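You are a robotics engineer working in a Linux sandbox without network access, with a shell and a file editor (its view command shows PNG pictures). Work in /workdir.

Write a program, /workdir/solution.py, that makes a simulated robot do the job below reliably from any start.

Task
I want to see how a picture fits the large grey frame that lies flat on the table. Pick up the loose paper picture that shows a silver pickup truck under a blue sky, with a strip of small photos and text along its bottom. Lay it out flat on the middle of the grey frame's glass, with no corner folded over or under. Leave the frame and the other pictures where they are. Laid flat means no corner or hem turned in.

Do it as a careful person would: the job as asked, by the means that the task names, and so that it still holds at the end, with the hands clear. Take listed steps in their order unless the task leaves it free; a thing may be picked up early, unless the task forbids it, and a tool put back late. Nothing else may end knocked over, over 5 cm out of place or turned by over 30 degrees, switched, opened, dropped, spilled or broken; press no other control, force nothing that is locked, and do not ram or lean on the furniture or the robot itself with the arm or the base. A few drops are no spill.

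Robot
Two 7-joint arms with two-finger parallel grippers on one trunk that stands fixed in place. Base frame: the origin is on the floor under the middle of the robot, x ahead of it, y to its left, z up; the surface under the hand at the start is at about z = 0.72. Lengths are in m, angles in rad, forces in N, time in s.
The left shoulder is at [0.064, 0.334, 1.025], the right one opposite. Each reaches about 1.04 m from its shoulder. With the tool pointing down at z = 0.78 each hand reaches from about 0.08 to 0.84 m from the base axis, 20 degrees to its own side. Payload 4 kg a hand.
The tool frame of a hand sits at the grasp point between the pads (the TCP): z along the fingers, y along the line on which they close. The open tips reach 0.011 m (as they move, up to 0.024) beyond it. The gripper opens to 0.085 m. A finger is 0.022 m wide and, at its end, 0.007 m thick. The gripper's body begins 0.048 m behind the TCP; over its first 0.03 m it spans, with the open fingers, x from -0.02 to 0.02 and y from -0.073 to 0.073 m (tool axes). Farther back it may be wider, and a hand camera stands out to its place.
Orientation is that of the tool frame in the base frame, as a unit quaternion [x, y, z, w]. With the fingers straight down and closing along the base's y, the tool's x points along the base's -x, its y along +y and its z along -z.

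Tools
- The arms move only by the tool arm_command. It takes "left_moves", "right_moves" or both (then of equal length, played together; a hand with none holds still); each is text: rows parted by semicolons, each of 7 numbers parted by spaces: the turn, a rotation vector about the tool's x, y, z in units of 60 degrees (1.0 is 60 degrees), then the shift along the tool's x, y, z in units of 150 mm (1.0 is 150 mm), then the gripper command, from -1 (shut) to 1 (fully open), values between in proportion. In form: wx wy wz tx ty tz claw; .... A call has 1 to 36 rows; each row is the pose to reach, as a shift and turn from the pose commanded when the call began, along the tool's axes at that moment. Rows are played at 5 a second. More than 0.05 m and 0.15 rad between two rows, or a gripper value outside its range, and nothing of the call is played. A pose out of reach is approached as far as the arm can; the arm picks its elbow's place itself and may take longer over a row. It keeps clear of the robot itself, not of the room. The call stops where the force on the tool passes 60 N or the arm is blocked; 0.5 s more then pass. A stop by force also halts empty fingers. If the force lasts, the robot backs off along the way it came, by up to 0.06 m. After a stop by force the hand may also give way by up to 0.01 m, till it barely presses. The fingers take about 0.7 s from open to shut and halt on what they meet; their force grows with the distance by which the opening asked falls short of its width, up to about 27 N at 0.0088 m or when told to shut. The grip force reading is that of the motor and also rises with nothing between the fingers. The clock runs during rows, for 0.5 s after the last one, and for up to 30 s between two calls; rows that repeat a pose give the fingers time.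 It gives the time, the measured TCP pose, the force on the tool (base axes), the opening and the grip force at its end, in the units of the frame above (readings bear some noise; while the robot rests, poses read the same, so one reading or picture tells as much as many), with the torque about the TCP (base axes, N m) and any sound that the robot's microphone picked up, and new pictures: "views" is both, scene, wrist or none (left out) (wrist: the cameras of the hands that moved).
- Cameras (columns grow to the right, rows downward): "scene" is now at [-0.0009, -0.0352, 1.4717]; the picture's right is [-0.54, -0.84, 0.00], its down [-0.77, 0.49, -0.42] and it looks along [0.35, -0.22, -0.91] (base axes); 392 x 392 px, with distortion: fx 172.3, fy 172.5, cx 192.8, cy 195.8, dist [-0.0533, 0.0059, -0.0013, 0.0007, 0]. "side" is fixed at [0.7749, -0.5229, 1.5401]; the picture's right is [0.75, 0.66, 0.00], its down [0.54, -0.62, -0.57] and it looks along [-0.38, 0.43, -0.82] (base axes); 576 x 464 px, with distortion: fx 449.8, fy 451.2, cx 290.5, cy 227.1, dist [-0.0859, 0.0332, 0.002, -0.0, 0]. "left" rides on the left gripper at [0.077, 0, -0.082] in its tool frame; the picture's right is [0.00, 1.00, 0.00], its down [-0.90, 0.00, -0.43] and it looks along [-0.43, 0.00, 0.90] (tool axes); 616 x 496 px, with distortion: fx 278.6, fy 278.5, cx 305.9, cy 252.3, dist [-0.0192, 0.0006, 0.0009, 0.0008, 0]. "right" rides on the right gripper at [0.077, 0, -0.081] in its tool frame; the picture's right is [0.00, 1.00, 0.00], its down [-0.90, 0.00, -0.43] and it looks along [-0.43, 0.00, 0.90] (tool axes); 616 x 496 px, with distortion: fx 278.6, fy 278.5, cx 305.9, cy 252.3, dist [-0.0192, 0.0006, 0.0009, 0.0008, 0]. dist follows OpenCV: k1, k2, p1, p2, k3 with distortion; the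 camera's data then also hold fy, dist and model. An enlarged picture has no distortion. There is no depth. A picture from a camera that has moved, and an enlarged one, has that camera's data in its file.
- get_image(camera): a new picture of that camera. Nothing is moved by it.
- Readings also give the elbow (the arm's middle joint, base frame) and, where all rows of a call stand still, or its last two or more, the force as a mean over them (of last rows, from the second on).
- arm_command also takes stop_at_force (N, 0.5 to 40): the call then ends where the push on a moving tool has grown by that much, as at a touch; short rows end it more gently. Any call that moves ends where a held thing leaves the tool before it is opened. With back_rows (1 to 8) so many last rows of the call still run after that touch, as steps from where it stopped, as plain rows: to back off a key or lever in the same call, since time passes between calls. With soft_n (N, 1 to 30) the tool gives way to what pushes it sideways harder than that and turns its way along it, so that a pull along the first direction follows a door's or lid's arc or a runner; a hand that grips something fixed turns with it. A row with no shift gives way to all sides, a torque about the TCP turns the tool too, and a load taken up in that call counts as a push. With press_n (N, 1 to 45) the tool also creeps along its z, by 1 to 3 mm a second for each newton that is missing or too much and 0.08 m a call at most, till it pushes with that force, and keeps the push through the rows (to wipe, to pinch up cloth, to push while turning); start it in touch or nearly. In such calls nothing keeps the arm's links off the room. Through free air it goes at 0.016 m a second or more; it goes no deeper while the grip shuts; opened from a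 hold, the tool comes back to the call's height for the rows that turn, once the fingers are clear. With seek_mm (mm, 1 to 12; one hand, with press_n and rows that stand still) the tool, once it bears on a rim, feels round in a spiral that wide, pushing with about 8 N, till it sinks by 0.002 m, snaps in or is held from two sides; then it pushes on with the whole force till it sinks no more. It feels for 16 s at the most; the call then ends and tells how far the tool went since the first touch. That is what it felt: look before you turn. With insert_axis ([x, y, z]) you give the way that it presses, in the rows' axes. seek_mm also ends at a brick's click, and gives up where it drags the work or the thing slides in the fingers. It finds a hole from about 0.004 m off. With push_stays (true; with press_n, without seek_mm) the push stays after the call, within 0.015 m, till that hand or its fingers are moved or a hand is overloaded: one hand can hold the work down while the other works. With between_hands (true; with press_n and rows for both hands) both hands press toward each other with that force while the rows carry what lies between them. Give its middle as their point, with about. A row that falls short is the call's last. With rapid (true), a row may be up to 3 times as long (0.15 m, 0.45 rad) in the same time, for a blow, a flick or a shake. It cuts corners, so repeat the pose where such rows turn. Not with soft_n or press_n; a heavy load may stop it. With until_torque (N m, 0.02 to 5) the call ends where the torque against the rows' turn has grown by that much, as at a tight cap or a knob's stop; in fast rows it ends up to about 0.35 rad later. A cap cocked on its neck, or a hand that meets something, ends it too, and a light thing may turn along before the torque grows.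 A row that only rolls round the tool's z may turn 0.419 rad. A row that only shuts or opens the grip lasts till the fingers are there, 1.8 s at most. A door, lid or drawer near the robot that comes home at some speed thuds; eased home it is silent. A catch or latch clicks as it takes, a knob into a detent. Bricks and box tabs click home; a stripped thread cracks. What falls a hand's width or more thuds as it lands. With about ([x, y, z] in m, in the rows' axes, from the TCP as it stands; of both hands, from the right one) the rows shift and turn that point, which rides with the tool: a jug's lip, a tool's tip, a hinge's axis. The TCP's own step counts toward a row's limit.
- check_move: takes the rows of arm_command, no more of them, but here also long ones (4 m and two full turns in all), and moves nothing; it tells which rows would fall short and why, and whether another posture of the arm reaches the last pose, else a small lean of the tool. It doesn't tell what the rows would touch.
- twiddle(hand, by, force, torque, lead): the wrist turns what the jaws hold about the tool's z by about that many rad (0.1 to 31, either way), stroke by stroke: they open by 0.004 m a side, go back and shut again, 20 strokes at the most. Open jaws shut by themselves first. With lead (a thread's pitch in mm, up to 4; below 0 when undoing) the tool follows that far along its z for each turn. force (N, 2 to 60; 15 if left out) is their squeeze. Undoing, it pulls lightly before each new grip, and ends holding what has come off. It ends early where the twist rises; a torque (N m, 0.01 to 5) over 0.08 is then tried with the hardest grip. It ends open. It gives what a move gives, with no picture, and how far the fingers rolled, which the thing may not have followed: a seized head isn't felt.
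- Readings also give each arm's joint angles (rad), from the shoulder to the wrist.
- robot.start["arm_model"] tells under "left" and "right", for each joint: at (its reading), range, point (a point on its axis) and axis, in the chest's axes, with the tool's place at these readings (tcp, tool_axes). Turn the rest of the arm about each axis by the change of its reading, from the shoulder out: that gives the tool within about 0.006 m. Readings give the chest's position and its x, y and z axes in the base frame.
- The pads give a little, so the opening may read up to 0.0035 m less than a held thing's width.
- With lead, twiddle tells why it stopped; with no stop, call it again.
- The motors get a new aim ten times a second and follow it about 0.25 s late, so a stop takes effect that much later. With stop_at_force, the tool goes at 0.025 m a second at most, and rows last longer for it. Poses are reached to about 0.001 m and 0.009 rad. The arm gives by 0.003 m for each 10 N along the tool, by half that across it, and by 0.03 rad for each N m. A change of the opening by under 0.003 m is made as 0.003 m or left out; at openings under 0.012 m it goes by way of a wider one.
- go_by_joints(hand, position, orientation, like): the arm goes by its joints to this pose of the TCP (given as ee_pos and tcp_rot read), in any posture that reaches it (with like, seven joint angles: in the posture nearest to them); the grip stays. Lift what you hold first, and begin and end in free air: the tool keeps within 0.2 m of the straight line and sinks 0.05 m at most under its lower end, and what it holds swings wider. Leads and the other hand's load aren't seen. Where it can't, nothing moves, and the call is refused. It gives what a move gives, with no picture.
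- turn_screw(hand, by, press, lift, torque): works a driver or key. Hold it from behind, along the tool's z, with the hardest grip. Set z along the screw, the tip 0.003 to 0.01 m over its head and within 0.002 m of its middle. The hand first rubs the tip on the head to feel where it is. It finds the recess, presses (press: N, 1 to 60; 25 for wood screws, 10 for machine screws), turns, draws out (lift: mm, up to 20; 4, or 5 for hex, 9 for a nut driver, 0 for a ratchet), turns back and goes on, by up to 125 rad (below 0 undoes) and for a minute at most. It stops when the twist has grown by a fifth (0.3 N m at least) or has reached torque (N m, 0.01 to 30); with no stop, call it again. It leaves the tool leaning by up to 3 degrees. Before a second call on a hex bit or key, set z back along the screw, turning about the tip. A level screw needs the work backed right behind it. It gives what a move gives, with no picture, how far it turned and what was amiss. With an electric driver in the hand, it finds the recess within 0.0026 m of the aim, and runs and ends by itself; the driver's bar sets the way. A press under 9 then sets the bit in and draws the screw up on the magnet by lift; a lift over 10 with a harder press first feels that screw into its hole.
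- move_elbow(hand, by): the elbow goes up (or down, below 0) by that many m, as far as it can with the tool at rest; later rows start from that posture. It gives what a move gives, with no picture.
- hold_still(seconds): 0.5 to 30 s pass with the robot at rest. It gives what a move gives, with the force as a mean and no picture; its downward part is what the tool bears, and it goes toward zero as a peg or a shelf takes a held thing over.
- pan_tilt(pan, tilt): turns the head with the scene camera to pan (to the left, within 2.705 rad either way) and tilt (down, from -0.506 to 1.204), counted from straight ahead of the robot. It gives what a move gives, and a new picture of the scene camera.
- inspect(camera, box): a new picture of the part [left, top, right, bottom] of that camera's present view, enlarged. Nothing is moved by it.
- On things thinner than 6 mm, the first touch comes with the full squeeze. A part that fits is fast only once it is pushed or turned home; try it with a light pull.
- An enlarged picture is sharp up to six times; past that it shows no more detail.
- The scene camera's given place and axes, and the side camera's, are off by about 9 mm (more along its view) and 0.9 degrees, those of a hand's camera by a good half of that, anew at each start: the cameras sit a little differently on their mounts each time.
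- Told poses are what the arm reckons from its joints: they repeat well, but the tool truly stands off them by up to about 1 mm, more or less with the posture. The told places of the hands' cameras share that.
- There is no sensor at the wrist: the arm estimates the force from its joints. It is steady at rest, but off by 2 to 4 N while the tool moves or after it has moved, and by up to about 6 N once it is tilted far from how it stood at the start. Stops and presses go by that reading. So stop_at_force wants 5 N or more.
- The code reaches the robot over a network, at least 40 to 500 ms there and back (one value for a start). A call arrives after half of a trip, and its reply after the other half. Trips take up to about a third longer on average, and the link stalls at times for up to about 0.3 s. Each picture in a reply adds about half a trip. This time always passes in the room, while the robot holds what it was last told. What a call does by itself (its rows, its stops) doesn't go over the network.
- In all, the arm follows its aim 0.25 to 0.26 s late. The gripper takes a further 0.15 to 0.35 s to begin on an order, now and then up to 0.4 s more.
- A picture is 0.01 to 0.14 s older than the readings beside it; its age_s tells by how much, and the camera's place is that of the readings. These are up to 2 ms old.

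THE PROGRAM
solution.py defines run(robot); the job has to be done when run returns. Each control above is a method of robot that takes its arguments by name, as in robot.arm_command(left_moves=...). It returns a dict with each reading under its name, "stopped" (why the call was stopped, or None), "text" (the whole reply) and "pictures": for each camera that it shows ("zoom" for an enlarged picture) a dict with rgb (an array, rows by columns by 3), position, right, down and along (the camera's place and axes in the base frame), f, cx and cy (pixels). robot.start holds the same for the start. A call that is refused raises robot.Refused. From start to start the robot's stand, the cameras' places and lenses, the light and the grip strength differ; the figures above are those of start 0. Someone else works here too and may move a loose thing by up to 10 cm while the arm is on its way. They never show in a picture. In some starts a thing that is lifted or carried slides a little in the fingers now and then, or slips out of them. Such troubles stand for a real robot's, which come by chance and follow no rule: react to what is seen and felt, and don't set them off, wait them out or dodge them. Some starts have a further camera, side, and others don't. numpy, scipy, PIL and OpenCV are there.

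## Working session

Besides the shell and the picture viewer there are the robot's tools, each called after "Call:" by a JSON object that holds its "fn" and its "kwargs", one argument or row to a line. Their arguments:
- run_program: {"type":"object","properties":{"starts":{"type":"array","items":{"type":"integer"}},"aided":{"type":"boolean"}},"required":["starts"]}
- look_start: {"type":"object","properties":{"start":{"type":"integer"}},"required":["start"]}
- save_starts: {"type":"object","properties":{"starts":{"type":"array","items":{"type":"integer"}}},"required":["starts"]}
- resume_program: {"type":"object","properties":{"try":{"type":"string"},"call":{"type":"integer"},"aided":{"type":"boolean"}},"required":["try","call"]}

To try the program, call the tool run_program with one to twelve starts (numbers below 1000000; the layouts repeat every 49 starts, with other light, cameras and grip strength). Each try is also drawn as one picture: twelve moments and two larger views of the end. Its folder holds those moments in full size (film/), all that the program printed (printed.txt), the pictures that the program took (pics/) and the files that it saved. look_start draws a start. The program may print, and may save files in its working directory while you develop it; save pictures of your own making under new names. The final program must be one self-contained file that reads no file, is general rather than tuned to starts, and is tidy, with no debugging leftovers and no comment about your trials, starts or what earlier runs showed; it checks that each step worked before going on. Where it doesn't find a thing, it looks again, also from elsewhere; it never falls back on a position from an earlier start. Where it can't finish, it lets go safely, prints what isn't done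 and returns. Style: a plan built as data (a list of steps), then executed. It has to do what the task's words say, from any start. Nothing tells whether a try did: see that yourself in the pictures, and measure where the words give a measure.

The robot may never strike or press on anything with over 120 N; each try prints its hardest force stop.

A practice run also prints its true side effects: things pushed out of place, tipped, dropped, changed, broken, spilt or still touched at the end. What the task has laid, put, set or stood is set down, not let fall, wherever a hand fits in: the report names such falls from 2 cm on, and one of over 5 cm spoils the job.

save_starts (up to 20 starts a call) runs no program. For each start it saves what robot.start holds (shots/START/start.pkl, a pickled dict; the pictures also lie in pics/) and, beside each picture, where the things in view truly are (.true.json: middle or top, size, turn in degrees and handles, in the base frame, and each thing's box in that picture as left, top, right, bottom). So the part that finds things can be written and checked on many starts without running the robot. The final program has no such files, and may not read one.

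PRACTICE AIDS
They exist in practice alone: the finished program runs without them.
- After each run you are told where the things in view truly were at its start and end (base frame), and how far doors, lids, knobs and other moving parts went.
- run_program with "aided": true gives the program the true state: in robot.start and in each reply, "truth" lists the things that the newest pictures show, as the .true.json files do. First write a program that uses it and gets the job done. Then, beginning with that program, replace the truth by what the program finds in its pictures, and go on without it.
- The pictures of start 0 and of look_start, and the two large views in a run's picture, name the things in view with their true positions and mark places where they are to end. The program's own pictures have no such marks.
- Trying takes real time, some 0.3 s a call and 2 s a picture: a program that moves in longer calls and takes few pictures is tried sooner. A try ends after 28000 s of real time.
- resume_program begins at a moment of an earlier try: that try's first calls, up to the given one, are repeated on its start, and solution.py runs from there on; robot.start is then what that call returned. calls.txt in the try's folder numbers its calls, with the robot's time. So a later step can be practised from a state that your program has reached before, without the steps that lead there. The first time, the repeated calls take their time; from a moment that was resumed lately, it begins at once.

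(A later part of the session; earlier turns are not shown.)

Call:
{"fn": "run_program", "kwargs": {
  "starts": [17,18,19,20,21,22,1234,20871,345678,500123,777001,987654]
}}

```text
start 17: the program ran to its end; ended at 113 s after 46 calls; force stops 0; side effects: none; picture: runs/016_start17/film.png
truly, at the start (base frame, m): silver pickup picture middle [0.43, -0.45, 0.72], its own corners [[0.322, -0.569, 0.72], [0.516, -0.586, 0.72], [0.538, -0.331, 0.72], [0.344, -0.314, 0.72]], 100% lying open; grey frame recess top [0.705, -0.1, 0.728], turned 93.0 degrees; large picture frame middle [0.705, -0.1, 0.727], turned 93.0 degrees; grey frame glass middle [0.705, -0.1, 0.727], turned 93.0 degrees; spotted backing board middle [0.705, -0.1, 0.724], turned 93.0 degrees; purple brochure page middle [0.735, 0.212, 0.72], its own corners [[0.586, 0.118, 0.72], [0.875, 0.106, 0.72], [0.884, 0.306, 0.72], [0.595, 0.318, 0.721]], 100% lying open; black pickup picture middle [0.746, 0.207, 0.721], its own corners [[0.598, 0.102, 0.72], [0.894, 0.102, 0.72], [0.894, 0.312, 0.72], [0.597, 0.312, 0.721]], 100% lying open; rag middle [0.695, -0.56, 0.722], its own corners [[0.604, -0.457, 0.721], [0.585, -0.486, 0.723], [0.801, -0.495, 0.724], [0.812, -0.49, 0.721]], 50% lying open
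truly, at the end (base frame, m): silver pickup picture middle [0.703, -0.101, 0.728], its own corners [[0.613, -0.234, 0.731], [0.808, -0.223, 0.728], [0.793, 0.032, 0.728], [0.599, 0.021, 0.731]], 100% lying open; grey frame recess top [0.705, -0.1, 0.728], turned 93.0 degrees; purple brochure page middle [0.735, 0.212, 0.72], its own corners [[0.586, 0.118, 0.72], [0.875, 0.106, 0.72], [0.884, 0.306, 0.72], [0.595, 0.318, 0.721]], 100% lying open; black pickup picture middle [0.746, 0.207, 0.721], its own corners [[0.598, 0.102, 0.72], [0.894, 0.102, 0.72], [0.894, 0.312, 0.72], [0.597, 0.312, 0.721]], 100% lying open; large picture frame middle [0.705, -0.1, 0.727], turned 93.0 degrees; grey frame glass middle [0.705, -0.1, 0.727], turned 93.0 degrees; spotted backing board middle [0.705, -0.1, 0.724], turned 93.0 degrees; rag middle [0.695, -0.56, 0.722], its own corners [[0.604, -0.457, 0.721], [0.585, -0.486, 0.723], [0.801, -0.495, 0.724], [0.812, -0.49, 0.721]], 50% lying open
truly, parts that move: white frame strut turns from 0 (shut) to 38 (open) degrees: 38.4 at the start, 38.4 to 38.4 on the way, 38.4 at the end
Done: the picture lies flat on the middle of the glass.

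start 18: the program ran to its end; ended at 106 s after 46 calls; force stops 0; side effects: none; picture: runs/016_start18/film.png
truly, at the start (base frame, m): silver pickup picture middle [0.38, -0.45, 0.72], its own corners [[0.272, -0.569, 0.72], [0.466, -0.586, 0.72], [0.488, -0.332, 0.72], [0.294, -0.315, 0.72]], 100% lying open; grey frame recess top [0.655, -0.1, 0.728], turned 93.0 degrees; rag middle [0.645, -0.56, 0.722], its own corners [[0.554, -0.457, 0.721], [0.535, -0.487, 0.723], [0.751, -0.496, 0.724], [0.762, -0.49, 0.721]], 50% lying open; large picture frame middle [0.655, -0.1, 0.727], turned 93.0 degrees; grey frame glass middle [0.655, -0.1, 0.727], turned 93.0 degrees; spotted backing board middle [0.655, -0.1, 0.724], turned 93.0 degrees; purple brochure page middle [0.685, 0.212, 0.72], its own corners [[0.536, 0.118, 0.72], [0.826, 0.106, 0.72], [0.834, 0.305, 0.72], [0.545, 0.318, 0.721]], 100% lying open; black pickup picture middle [0.696, 0.207, 0.721], its own corners [[0.548, 0.102, 0.72], [0.845, 0.102, 0.72], [0.845, 0.312, 0.72], [0.548, 0.312, 0.721]], 100% lying open
truly, at the end (base frame, m): silver pickup picture middle [0.653, -0.098, 0.728], its own corners [[0.562, -0.231, 0.731], [0.757, -0.22, 0.728], [0.744, 0.034, 0.728], [0.549, 0.024, 0.731]], 100% lying open; grey frame recess top [0.655, -0.1, 0.728], turned 93.0 degrees; purple brochure page middle [0.685, 0.212, 0.72], its own corners [[0.536, 0.118, 0.72], [0.826, 0.106, 0.72], [0.834, 0.305, 0.72], [0.545, 0.318, 0.721]], 100% lying open; black pickup picture middle [0.696, 0.207, 0.721], its own corners [[0.548, 0.102, 0.72], [0.845, 0.102, 0.72], [0.845, 0.312, 0.72], [0.548, 0.312, 0.721]], 100% lying open; large picture frame middle [0.655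, -0.1, 0.727], turned 93.0 degrees; grey frame glass middle [0.655, -0.1, 0.727], turned 93.0 degrees; spotted backing board middle [0.655, -0.1, 0.724], turned 93.0 degrees; rag middle [0.645, -0.56, 0.722], its own corners [[0.554, -0.457, 0.721], [0.535, -0.487, 0.723], [0.751, -0.496, 0.724], [0.762, -0.49, 0.721]], 50% lying open; picture frame middle [0.887, -0.374, 0.834], turned -99.0 degrees; white frame pane middle [0.891, -0.375, 0.831], turned -99.0 degrees; two pickups picture middle [0.892, -0.375, 0.831], its own corners [[0.862, -0.286, 0.73], [0.837, -0.451, 0.73], [0.922, -0.464, 0.932], [0.947, -0.299, 0.932]], 41% lying open
truly, parts that move: white frame strut turns from 0 (shut) to 38 (open) degrees: 38.4 at the start, 38.4 to 38.4 on the way, 38.4 at the end
Done: the picture lies flat on the middle of the glass.

start 19: the program ran to its end; ended at 113 s after 46 calls; force stops 0; side effects: none; picture: runs/016_start19/film.png
truly, at the start (base frame, m): silver pickup picture middle [0.43, -0.5, 0.72], its own corners [[0.322, -0.619, 0.72], [0.516, -0.636, 0.72], [0.538, -0.381, 0.72], [0.344, -0.364, 0.72]], 100% lying open; grey frame recess top [0.705, -0.15, 0.728], turned 93.0 degrees; rag middle [0.695, -0.61, 0.722], its own corners [[0.604, -0.507, 0.721], [0.585, -0.536, 0.723], [0.801, -0.545, 0.724], [0.812, -0.54, 0.721]], 50% lying open
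truly, at the end (base frame, m): silver pickup picture middle [0.703, -0.151, 0.728], its own corners [[0.612, -0.283, 0.731], [0.807, -0.274, 0.728], [0.794, -0.019, 0.728], [0.599, -0.029, 0.731]], 100% lying open; grey frame recess top [0.705, -0.15, 0.728], turned 93.0 degrees; purple brochure page middle [0.735, 0.162, 0.72], its own corners [[0.586, 0.068, 0.72], [0.875, 0.056, 0.72], [0.884, 0.256, 0.72], [0.595, 0.268, 0.721]], 100% lying open; black pickup picture middle [0.746, 0.157, 0.721], its own corners [[0.598, 0.052, 0.72], [0.894, 0.052, 0.72], [0.894, 0.262, 0.72], [0.597, 0.262, 0.721]], 100% lying open; large picture frame middle [0.705, -0.15, 0.727], turned 93.0 degrees; grey frame glass middle [0.705, -0.15, 0.727], turned 93.0 degrees; spotted backing board middle [0.705, -0.15, 0.724], turned 93.0 degrees
truly, parts that move: white frame strut turns from 0 (shut) to 38 (open) degrees: 38.4 at the start, 38.4 to 38.4 on the way, 38.4 at the end
Done: the picture lies flat on the middle of the glass.

start 20: the program ran to its end; ended at 105 s after 46 calls; force stops 0; side effects: none; picture: runs/016_start20/film.png
truly, at the start (base frame, m): silver pickup picture middle [0.38, -0.5, 0.72], its own corners [[0.272, -0.619, 0.72], [0.466, -0.636, 0.72], [0.488, -0.382, 0.72], [0.294, -0.365, 0.72]], 100% lying open; grey frame recess top [0.655, -0.15, 0.728], turned 93.0 degrees; rag middle [0.645, -0.61, 0.722], its own corners [[0.554, -0.507, 0.721], [0.535, -0.537, 0.723], [0.751, -0.546, 0.724], [0.762, -0.54, 0.721]], 50% lying open; picture frame middle [0.887, -0.424, 0.834], turned -99.0 degrees; white frame pane middle [0.891, -0.425, 0.831], turned -99.0 degrees; two pickups picture middle [0.892, -0.425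, 0.831], its own corners [[0.862, -0.336, 0.73], [0.837, -0.501, 0.73], [0.922, -0.514, 0.932], [0.947, -0.349, 0.932]], 41% lying open; large picture frame middle [0.655, -0.15, 0.727], turned 93.0 degrees; grey frame glass middle [0.655, -0.15, 0.727], turned 93.0 degrees; spotted backing board middle [0.655, -0.15, 0.724], turned 93.0 degrees
truly, at the end (base frame, m): silver pickup picture middle [0.653, -0.15, 0.728], its own corners [[0.562, -0.282, 0.731], [0.757, -0.272, 0.728], [0.744, -0.017, 0.728], [0.549, -0.027, 0.731]], 100% lying open; grey frame recess top [0.655, -0.15, 0.728], turned 93.0 degrees; purple brochure page middle [0.685, 0.162, 0.72], its own corners [[0.536, 0.068, 0.72], [0.826, 0.056, 0.72], [0.834, 0.255, 0.72], [0.545, 0.268, 0.721]], 100% lying open; black pickup picture middle [0.696, 0.157, 0.721], its own corners [[0.548, 0.052, 0.72], [0.845, 0.052, 0.72], [0.845, 0.262, 0.72], [0.548, 0.262, 0.721]], 100% lying open; large picture frame middle [0.655, -0.15, 0.727], turned 93.0 degrees; grey frame glass middle [0.655, -0.15, 0.727], turned 93.0 degrees; spotted backing board middle [0.655, -0.15, 0.724], turned 93.0 degrees; picture frame middle [0.887, -0.424, 0.834], turned -99.0 degrees; rag middle [0.645, -0.61, 0.722], its own corners [[0.554, -0.507, 0.721], [0.535, -0.537, 0.723], [0.751, -0.546, 0.724], [0.762, -0.54, 0.721]], 50% lying open; white frame pane middle [0.891, -0.425, 0.831], turned -99.0 degrees; two pickups picture middle [0.892, -0.425, 0.831], its own corners [[0.862, -0.336, 0.73], [0.837, -0.501, 0.73], [0.922, -0.514, 0.932], [0.947, -0.349, 0.932]], 41% lying open
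truly, parts that move: white frame strut turns from 0 (shut) to 38 (open) degrees: 38.4 at the start, 38.4 to 38.4 on the way, 38.4 at the end
Done: the picture lies flat on the middle of the glass.

start 21: the program ran to its end; ended at 118 s after 46 calls; force stops 0; side effects: none; picture: runs/016_start21/film.png
truly, at the start (base frame, m): silver pickup picture middle [0.48, -0.45, 0.72], its own corners [[0.372, -0.569, 0.72], [0.566, -0.586, 0.72], [0.588, -0.331, 0.72], [0.394, -0.314, 0.72]], 100% lying open; grey frame recess top [0.755, -0.1, 0.728], turned 93.0 degrees
truly, at the end (base frame, m): silver pickup picture middle [0.753, -0.101, 0.728], its own corners [[0.663, -0.233, 0.731], [0.857, -0.223, 0.728], [0.844, 0.032, 0.728], [0.649, 0.021, 0.731]], 100% lying open; grey frame recess top [0.755, -0.1, 0.728], turned 93.0 degrees; purple brochure page middle [0.785, 0.212, 0.72], its own corners [[0.636, 0.118, 0.72], [0.925, 0.106, 0.72], [0.934, 0.306, 0.72], [0.645, 0.318, 0.721]], 100% lying open; black pickup picture middle [0.796, 0.207, 0.721], its own corners [[0.648, 0.102, 0.72], [0.944, 0.102, 0.72], [0.944, 0.312, 0.72], [0.647, 0.312, 0.721]], 100% lying open; large picture frame middle [0.755, -0.1, 0.727], turned 93.0 degrees; grey frame glass middle [0.755, -0.1, 0.727], turned 93.0 degrees; spotted backing board middle [0.755, -0.1, 0.724], turned 93.0 degrees; rag middle [0.745, -0.56, 0.722], its own corners [[0.654, -0.457, 0.721], [0.635, -0.486, 0.723], [0.851, -0.495, 0.724], [0.862, -0.49, 0.721]], 50% lying open
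truly, parts that move: white frame strut turns from 0 (shut) to 38 (open) degrees: 38.4 at the start, 38.4 to 38.4 on the way, 38.4 at the end
Done: the picture lies flat on the middle of the glass.

start 22: the program ran to its end; ended at 136 s after 47 calls; force stops 0; side effects: none; picture: runs/016_start22/film.png
truly, at the start (base frame, m): silver pickup picture middle [0.43, -0.4, 0.72], its own corners [[0.322, -0.519, 0.72], [0.516, -0.536, 0.72], [0.538, -0.282, 0.72], [0.344, -0.265, 0.72]], 100% lying open; grey frame recess top [0.705, -0.05, 0.728], turned 93.0 degrees
truly, at the end (base frame, m): silver pickup picture middle [0.703, -0.052, 0.728], its own corners [[0.613, -0.185, 0.731], [0.807, -0.174, 0.728], [0.794, 0.08, 0.728], [0.599, 0.07, 0.731]], 100% lying open; grey frame recess top [0.705, -0.05, 0.728], turned 93.0 degrees; purple brochure page middle [0.735, 0.262, 0.72], its own corners [[0.586, 0.168, 0.72], [0.876, 0.156, 0.72], [0.884, 0.355, 0.72], [0.595, 0.368, 0.721]], 100% lying open; black pickup picture middle [0.746, 0.257, 0.721], its own corners [[0.598, 0.152, 0.72], [0.895, 0.152, 0.72], [0.895, 0.362, 0.72], [0.598, 0.362, 0.721]], 100% lying open; rag middle [0.695, -0.51, 0.722], its own corners [[0.604, -0.407, 0.721], [0.585, -0.437, 0.723], [0.801, -0.446, 0.724], [0.812, -0.44, 0.721]], 50% lying open; large picture frame middle [0.705, -0.05, 0.727], turned 93.0 degrees; grey frame glass middle [0.705, -0.05, 0.727], turned 93.0 degrees; spotted backing board middle [0.705, -0.05, 0.724], turned 93.0 degrees
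truly, parts that move: white frame strut turns from 0 (shut) to 38 (open) degrees: 38.4 at the start, 38.4 to 38.4 on the way, 38.4 at the end
Done: the picture lies flat on the middle of the glass.

start 1234: the program ran to its end; ended at 110 s after 46 calls; force stops 0; side effects: none; picture: runs/016_start1234/film.png
truly, at the start (base frame, m): silver pickup picture middle [0.48, -0.45, 0.72], its own corners [[0.372, -0.569, 0.72], [0.566, -0.586, 0.72], [0.588, -0.331, 0.72], [0.394, -0.314, 0.72]], 100% lying open; grey frame recess top [0.755, -0.1, 0.728], turned 93.0 degrees; purple brochure page middle [0.785, 0.212, 0.72], its own corners [[0.636, 0.118, 0.72], [0.925, 0.106, 0.72], [0.934, 0.306, 0.72], [0.645, 0.318, 0.721]], 100% lying open; large picture frame middle [0.755, -0.1, 0.727], turned 93.0 degrees; grey frame glass middle [0.755, -0.1, 0.727], turned 93.0 degrees; black pickup picture middle [0.796, 0.207, 0.721], its own corners [[0.648, 0.102, 0.72], [0.944, 0.102, 0.72], [0.944, 0.312, 0.72], [0.647, 0.312, 0.721]], 100% lying open; spotted backing board middle [0.755, -0.1, 0.724], turned 93.0 degrees; rag middle [0.745, -0.56, 0.722], its own corners [[0.654, -0.457, 0.721], [0.635, -0.486, 0.723], [0.851, -0.495, 0.724], [0.862, -0.49, 0.721]], 50% lying open
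truly, at the end (base frame, m): silver pickup picture middle [0.753, -0.102, 0.728], its own corners [[0.662, -0.234, 0.732], [0.856, -0.224, 0.728], [0.844, 0.031, 0.728], [0.649, 0.021, 0.731]], 100% lying open; grey frame recess top [0.755, -0.1, 0.728], turned 93.0 degrees; purple brochure page middle [0.785, 0.212, 0.72], its own corners [[0.636, 0.118, 0.72], [0.925, 0.106, 0.72], [0.934, 0.306, 0.72], [0.645, 0.318, 0.721]], 100% lying open; black pickup picture middle [0.796, 0.207, 0.721], its own corners [[0.648, 0.102, 0.72], [0.944, 0.102, 0.72], [0.944, 0.312, 0.72], [0.647, 0.312, 0.721]], 100% lying open; large picture frame middle [0.755, -0.1, 0.727], turned 93.0 degrees; grey frame glass middle [0.755, -0.1, 0.727], turned 93.0 degrees; spotted backing board middle [0.755, -0.1, 0.724], turned 93.0 degrees; rag middle [0.745, -0.56, 0.722], its own corners [[0.654, -0.457, 0.721], [0.635, -0.486, 0.723], [0.851, -0.495, 0.724], [0.862, -0.49, 0.721]], 50% lying open
truly, parts that move: white frame strut turns from 0 (shut) to 38 (open) degrees: 38.4 at the start, 38.4 to 38.4 on the way, 38.4 at the end
Done: the picture lies flat on the middle of the glass.

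start 20871: the program ran to its end; ended at 125 s after 46 calls; force stops 0; side effects: none; picture: runs/016_start20871/film.png
truly, at the start (base frame, m): silver pickup picture middle [0.43, -0.45, 0.72], its own corners [[0.322, -0.569, 0.72], [0.516, -0.586, 0.72], [0.538, -0.331, 0.72], [0.344, -0.314, 0.72]], 100% lying open; grey frame recess top [0.705, -0.1, 0.728], turned 93.0 degrees; rag middle [0.695, -0.56, 0.722], its own corners [[0.604, -0.457, 0.721], [0.585, -0.486, 0.723], [0.801, -0.495, 0.724], [0.812, -0.49, 0.721]], 50% lying open
truly, at the end (base frame, m): silver pickup picture middle [0.702, -0.103, 0.728], its own corners [[0.609, -0.233, 0.732], [0.803, -0.228, 0.728], [0.796, 0.027, 0.728], [0.601, 0.021, 0.731]], 100% lying open; grey frame recess top [0.705, -0.1, 0.728], turned 93.0 degrees; purple brochure page middle [0.735, 0.212, 0.72], its own corners [[0.586, 0.118, 0.72], [0.875, 0.106, 0.72], [0.884, 0.306, 0.72], [0.595, 0.318, 0.721]], 100% lying open; black pickup picture middle [0.746, 0.207, 0.721], its own corners [[0.598, 0.102, 0.72], [0.894, 0.102, 0.72], [0.894, 0.312, 0.72], [0.597, 0.312, 0.721]], 100% lying open; large picture frame middle [0.705, -0.1, 0.727], turned 93.0 degrees; grey frame glass middle [0.705, -0.1, 0.727], turned 93.0 degrees; spotted backing board middle [0.705, -0.1, 0.724], turned 93.0 degrees; rag middle [0.695, -0.56, 0.722], its own corners [[0.604, -0.457, 0.721], [0.585, -0.486, 0.723], [0.801, -0.495, 0.724], [0.812, -0.49, 0.721]], 50% lying open
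truly, parts that move: white frame strut turns from 0 (shut) to 38 (open) degrees: 38.4 at the start, 38.4 to 38.4 on the way, 38.4 at the end
Done: the picture lies flat on the middle of the glass.

start 345678: the program ran to its end; ended at 117 s after 47 calls; force stops 0; side effects: none; picture: runs/016_start345678/film.png
truly, at the start (base frame, m): silver pickup picture middle [0.43, -0.4, 0.72], its own corners [[0.322, -0.519, 0.72], [0.516, -0.536, 0.72], [0.538, -0.282, 0.72], [0.344, -0.265, 0.72]], 100% lying open; grey frame recess top [0.705, -0.05, 0.728], turned 93.0 degrees; rag middle [0.695, -0.51, 0.722], its own corners [[0.604, -0.407, 0.721], [0.585, -0.437, 0.723], [0.801, -0.446, 0.724], [0.812, -0.44, 0.721]], 50% lying open; large picture frame middle [0.705, -0.05, 0.727], turned 93.0 degrees; grey frame glass middle [0.705, -0.05, 0.727], turned 93.0 degrees; spotted backing board middle [0.705, -0.05, 0.724], turned 93.0 degrees
truly, at the end (base frame, m): silver pickup picture middle [0.703, -0.049, 0.728], its own corners [[0.613, -0.182, 0.731], [0.807, -0.171, 0.728], [0.793, 0.084, 0.728], [0.598, 0.073, 0.732]], 100% lying open; grey frame recess top [0.705, -0.05, 0.728], turned 93.0 degrees; purple brochure page middle [0.735, 0.262, 0.72], its own corners [[0.586, 0.168, 0.72], [0.876, 0.156, 0.72], [0.884, 0.355, 0.72], [0.595, 0.368, 0.721]], 100% lying open; black pickup picture middle [0.746, 0.257, 0.721], its own corners [[0.598, 0.152, 0.72], [0.895, 0.152, 0.72], [0.895, 0.362, 0.72], [0.598, 0.362, 0.721]], 100% lying open; rag middle [0.695, -0.51, 0.722], its own corners [[0.604, -0.407, 0.721], [0.585, -0.437, 0.723], [0.801, -0.446, 0.724], [0.812, -0.44, 0.721]], 50% lying open; large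 picture frame middle [0.705, -0.05, 0.727], turned 93.0 degrees; grey frame glass middle [0.705, -0.05, 0.727], turned 93.0 degrees; spotted backing board middle [0.705, -0.05, 0.724], turned 93.0 degrees
truly, parts that move: white frame strut turns from 0 (shut) to 38 (open) degrees: 38.4 at the start, 38.4 to 38.4 on the way, 38.4 at the end
Done: the picture lies flat on the middle of the glass.

start 500123: the program ran to its end; ended at 118 s after 46 calls; force stops 0; side effects: none; picture: runs/016_start500123/film.png
truly, at the start (base frame, m): silver pickup picture middle [0.43, -0.45, 0.72], its own corners [[0.322, -0.569, 0.72], [0.516, -0.586, 0.72], [0.538, -0.332, 0.72], [0.344, -0.315, 0.72]], 100% lying open; grey frame recess top [0.705, -0.1, 0.728], turned 93.0 degrees; rag middle [0.695, -0.56, 0.722], its own corners [[0.604, -0.457, 0.721], [0.585, -0.487, 0.723], [0.801, -0.496, 0.724], [0.812, -0.49, 0.721]], 50% lying open; large picture frame middle [0.705, -0.1, 0.727], turned 93.0 degrees; grey frame glass middle [0.705, -0.1, 0.727], turned 93.0 degrees; spotted backing board middle [0.705, -0.1, 0.724], turned 93.0 degrees
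truly, at the end (base frame, m): silver pickup picture middle [0.703, -0.1, 0.728], its own corners [[0.613, -0.232, 0.731], [0.807, -0.222, 0.728], [0.793, 0.033, 0.728], [0.599, 0.023, 0.731]], 100% lying open; grey frame recess top [0.705, -0.1, 0.728], turned 93.0 degrees; purple brochure page middle [0.735, 0.212, 0.72], its own corners [[0.586, 0.118, 0.72], [0.876, 0.106, 0.72], [0.884, 0.305, 0.72], [0.595, 0.318, 0.721]], 100% lying open; black pickup picture middle [0.746, 0.207, 0.721], its own corners [[0.598, 0.102, 0.72], [0.895, 0.102, 0.72], [0.895, 0.312, 0.72], [0.598, 0.312, 0.721]], 100% lying open; large picture frame middle [0.705, -0.1, 0.727], turned 93.0 degrees; grey frame glass middle [0.705, -0.1, 0.727], turned 93.0 degrees; spotted backing board middle [0.705, -0.1, 0.724], turned 93.0 degrees; rag middle [0.695, -0.56, 0.722], its own corners [[0.604, -0.457, 0.721], [0.585, -0.487, 0.723], [0.801, -0.496, 0.724], [0.812, -0.49, 0.721]], 50% lying open
truly, parts that move: white frame strut turns from 0 (shut) to 38 (open) degrees: 38.4 at the start, 38.4 to 38.4 on the way, 38.4 at the end
Done: the picture lies flat on the middle of the glass.

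start 777001: the program ran to its end; ended at 110 s after 46 calls; force stops 0; side effects: none; picture: runs/016_start777001/film.png
truly, at the start (base frame, m): silver pickup picture middle [0.38, -0.5, 0.72], its own corners [[0.272, -0.619, 0.72], [0.466, -0.636, 0.72], [0.488, -0.382, 0.72], [0.294, -0.365, 0.72]], 100% lying open; grey frame recess top [0.655, -0.15, 0.728], turned 93.0 degrees; rag middle [0.645, -0.61, 0.722], its own corners [[0.554, -0.507, 0.721], [0.535, -0.537, 0.723], [0.751, -0.546, 0.724], [0.762, -0.54, 0.721]], 50% lying open; large picture frame middle [0.655, -0.15, 0.727], turned 93.0 degrees; grey frame glass middle [0.655, -0.15, 0.727], turned 93.0 degrees; spotted backing board middle [0.655, -0.15, 0.724], turned 93.0 degrees
truly, at the end (base frame, m): silver pickup picture middle [0.653, -0.149, 0.728], its own corners [[0.563, -0.283, 0.731], [0.758, -0.271, 0.728], [0.743, -0.016, 0.728], [0.548, -0.028, 0.732]], 100% lying open; grey frame recess top [0.655, -0.15, 0.728], turned 93.0 degrees; purple brochure page middle [0.685, 0.162, 0.72], its own corners [[0.536, 0.068, 0.72], [0.826, 0.056, 0.72], [0.834, 0.255, 0.72], [0.545, 0.268, 0.721]], 100% lying open; black pickup picture middle [0.696, 0.157, 0.721], its own corners [[0.548, 0.052, 0.72], [0.845, 0.052, 0.72], [0.845, 0.262, 0.72], [0.548, 0.262, 0.721]], 100% lying open; large picture frame middle [0.655, -0.15, 0.727], turned 93.0 degrees; grey frame glass middle [0.655, -0.15, 0.727], turned 93.0 degrees; spotted backing board middle [0.655, -0.15, 0.724], turned 93.0 degrees; picture frame middle [0.887, -0.424, 0.834], turned -99.0 degrees; rag middle [0.645, -0.61, 0.722], its own corners [[0.554, -0.507, 0.721], [0.535, -0.537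, 0.723], [0.751, -0.546, 0.724], [0.762, -0.54, 0.721]], 50% lying open; white frame pane middle [0.891, -0.425, 0.831], turned -99.0 degrees; two pickups picture middle [0.892, -0.425, 0.831], its own corners [[0.862, -0.336, 0.73], [0.837, -0.501, 0.73], [0.922, -0.514, 0.932], [0.947, -0.349, 0.932]], 41% lying open
truly, parts that move: white frame strut turns from 0 (shut) to 38 (open) degrees: 38.4 at the start, 38.4 to 38.4 on the way, 38.4 at the end
Done: the picture lies flat on the middle of the glass.

start 987654: the program ran to its end; ended at 116 s after 47 calls; force stops 0; side effects: none; picture: runs/016_start987654/film.png
truly, at the start (base frame, m): silver pickup picture middle [0.43, -0.4, 0.72], its own corners [[0.322, -0.519, 0.72], [0.516, -0.536, 0.72], [0.538, -0.282, 0.72], [0.344, -0.265, 0.72]], 100% lying open; grey frame recess top [0.705, -0.05, 0.728], turned 93.0 degrees; rag middle [0.695, -0.51, 0.722], its own corners [[0.604, -0.407, 0.721], [0.585, -0.437, 0.723], [0.801, -0.446, 0.724], [0.812, -0.44, 0.721]], 50% lying open; large picture frame middle [0.705, -0.05, 0.727], turned 93.0 degrees; grey frame glass middle [0.705, -0.05, 0.727], turned 93.0 degrees; spotted backing board middle [0.705, -0.05, 0.724], turned 93.0 degrees; picture frame middle [0.937, -0.325, 0.834], turned -99.0 degrees; white frame pane middle [0.941, -0.325, 0.831], turned -99.0 degrees; two pickups picture middle [0.942, -0.325, 0.831], its own corners [[0.912, -0.236, 0.73], [0.887, -0.401, 0.73], [0.972, -0.414, 0.932], [0.997, -0.249, 0.932]], 41% lying open
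truly, at the end (base frame, m): silver pickup picture middle [0.703, -0.052, 0.728], its own corners [[0.613, -0.185, 0.731], [0.807, -0.174, 0.728], [0.794, 0.08, 0.728], [0.599, 0.07, 0.731]], 100% lying open; grey frame recess top [0.705, -0.05, 0.728], turned 93.0 degrees; purple brochure page middle [0.735, 0.262, 0.72], its own corners [[0.586, 0.168, 0.72], [0.876, 0.156, 0.72], [0.884, 0.355, 0.72], [0.595, 0.368, 0.721]], 100% lying open; black pickup picture middle [0.746, 0.257, 0.721], its own corners [[0.598, 0.152, 0.72], [0.895, 0.152, 0.72], [0.895, 0.362, 0.72], [0.598, 0.362, 0.721]], 100% lying open; rag middle [0.695, -0.51, 0.722], its own corners [[0.604, -0.407, 0.721], [0.585, -0.437, 0.723], [0.801, -0.446, 0.724], [0.812, -0.44, 0.721]], 50% lying open; large picture frame middle [0.705, -0.05, 0.727], turned 93.0 degrees; grey frame glass middle [0.705, -0.05, 0.727], turned 93.0 degrees; spotted backing board middle [0.705, -0.05, 0.724], turned 93.0 degrees
truly, parts that move: white frame strut turns from 0 (shut) to 38 (open) degrees: 38.4 at the start, 38.4 to 38.4 on the way, 38.4 at the end
Done: the picture lies flat on the middle of the glass.
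```

```bash
cd /workdir/runs; ls 016_start17/pics | tail -6; python3 - <<'E'
import glob,cv2,numpy as np
tiles=[]
for d in sorted(glob.glob('016_start*'),key=lambda s:int(s.split('start')[1])):
    p=sorted(glob.glob(d+'/pics/*right.png'))[-1]
    im=cv2.imread(p)[70:370,130:490]; im=cv2.resize(im,(420,350),interpolation=cv2.INTER_CUBIC)
    cv2.putText(im,d.split('start')[1],(5,20),0,0.7,(0,255,255),2); tiles.append(im)
cv2.imwrite('/workdir/dev/ends016.png',np.vstack([np.hstack(tiles[i:i+4]) for i in (0,4,8)]))
E
```

```text
044_left.json
044_left.png
047_left.json
047_left.png
059_right.json
059_right.png
```

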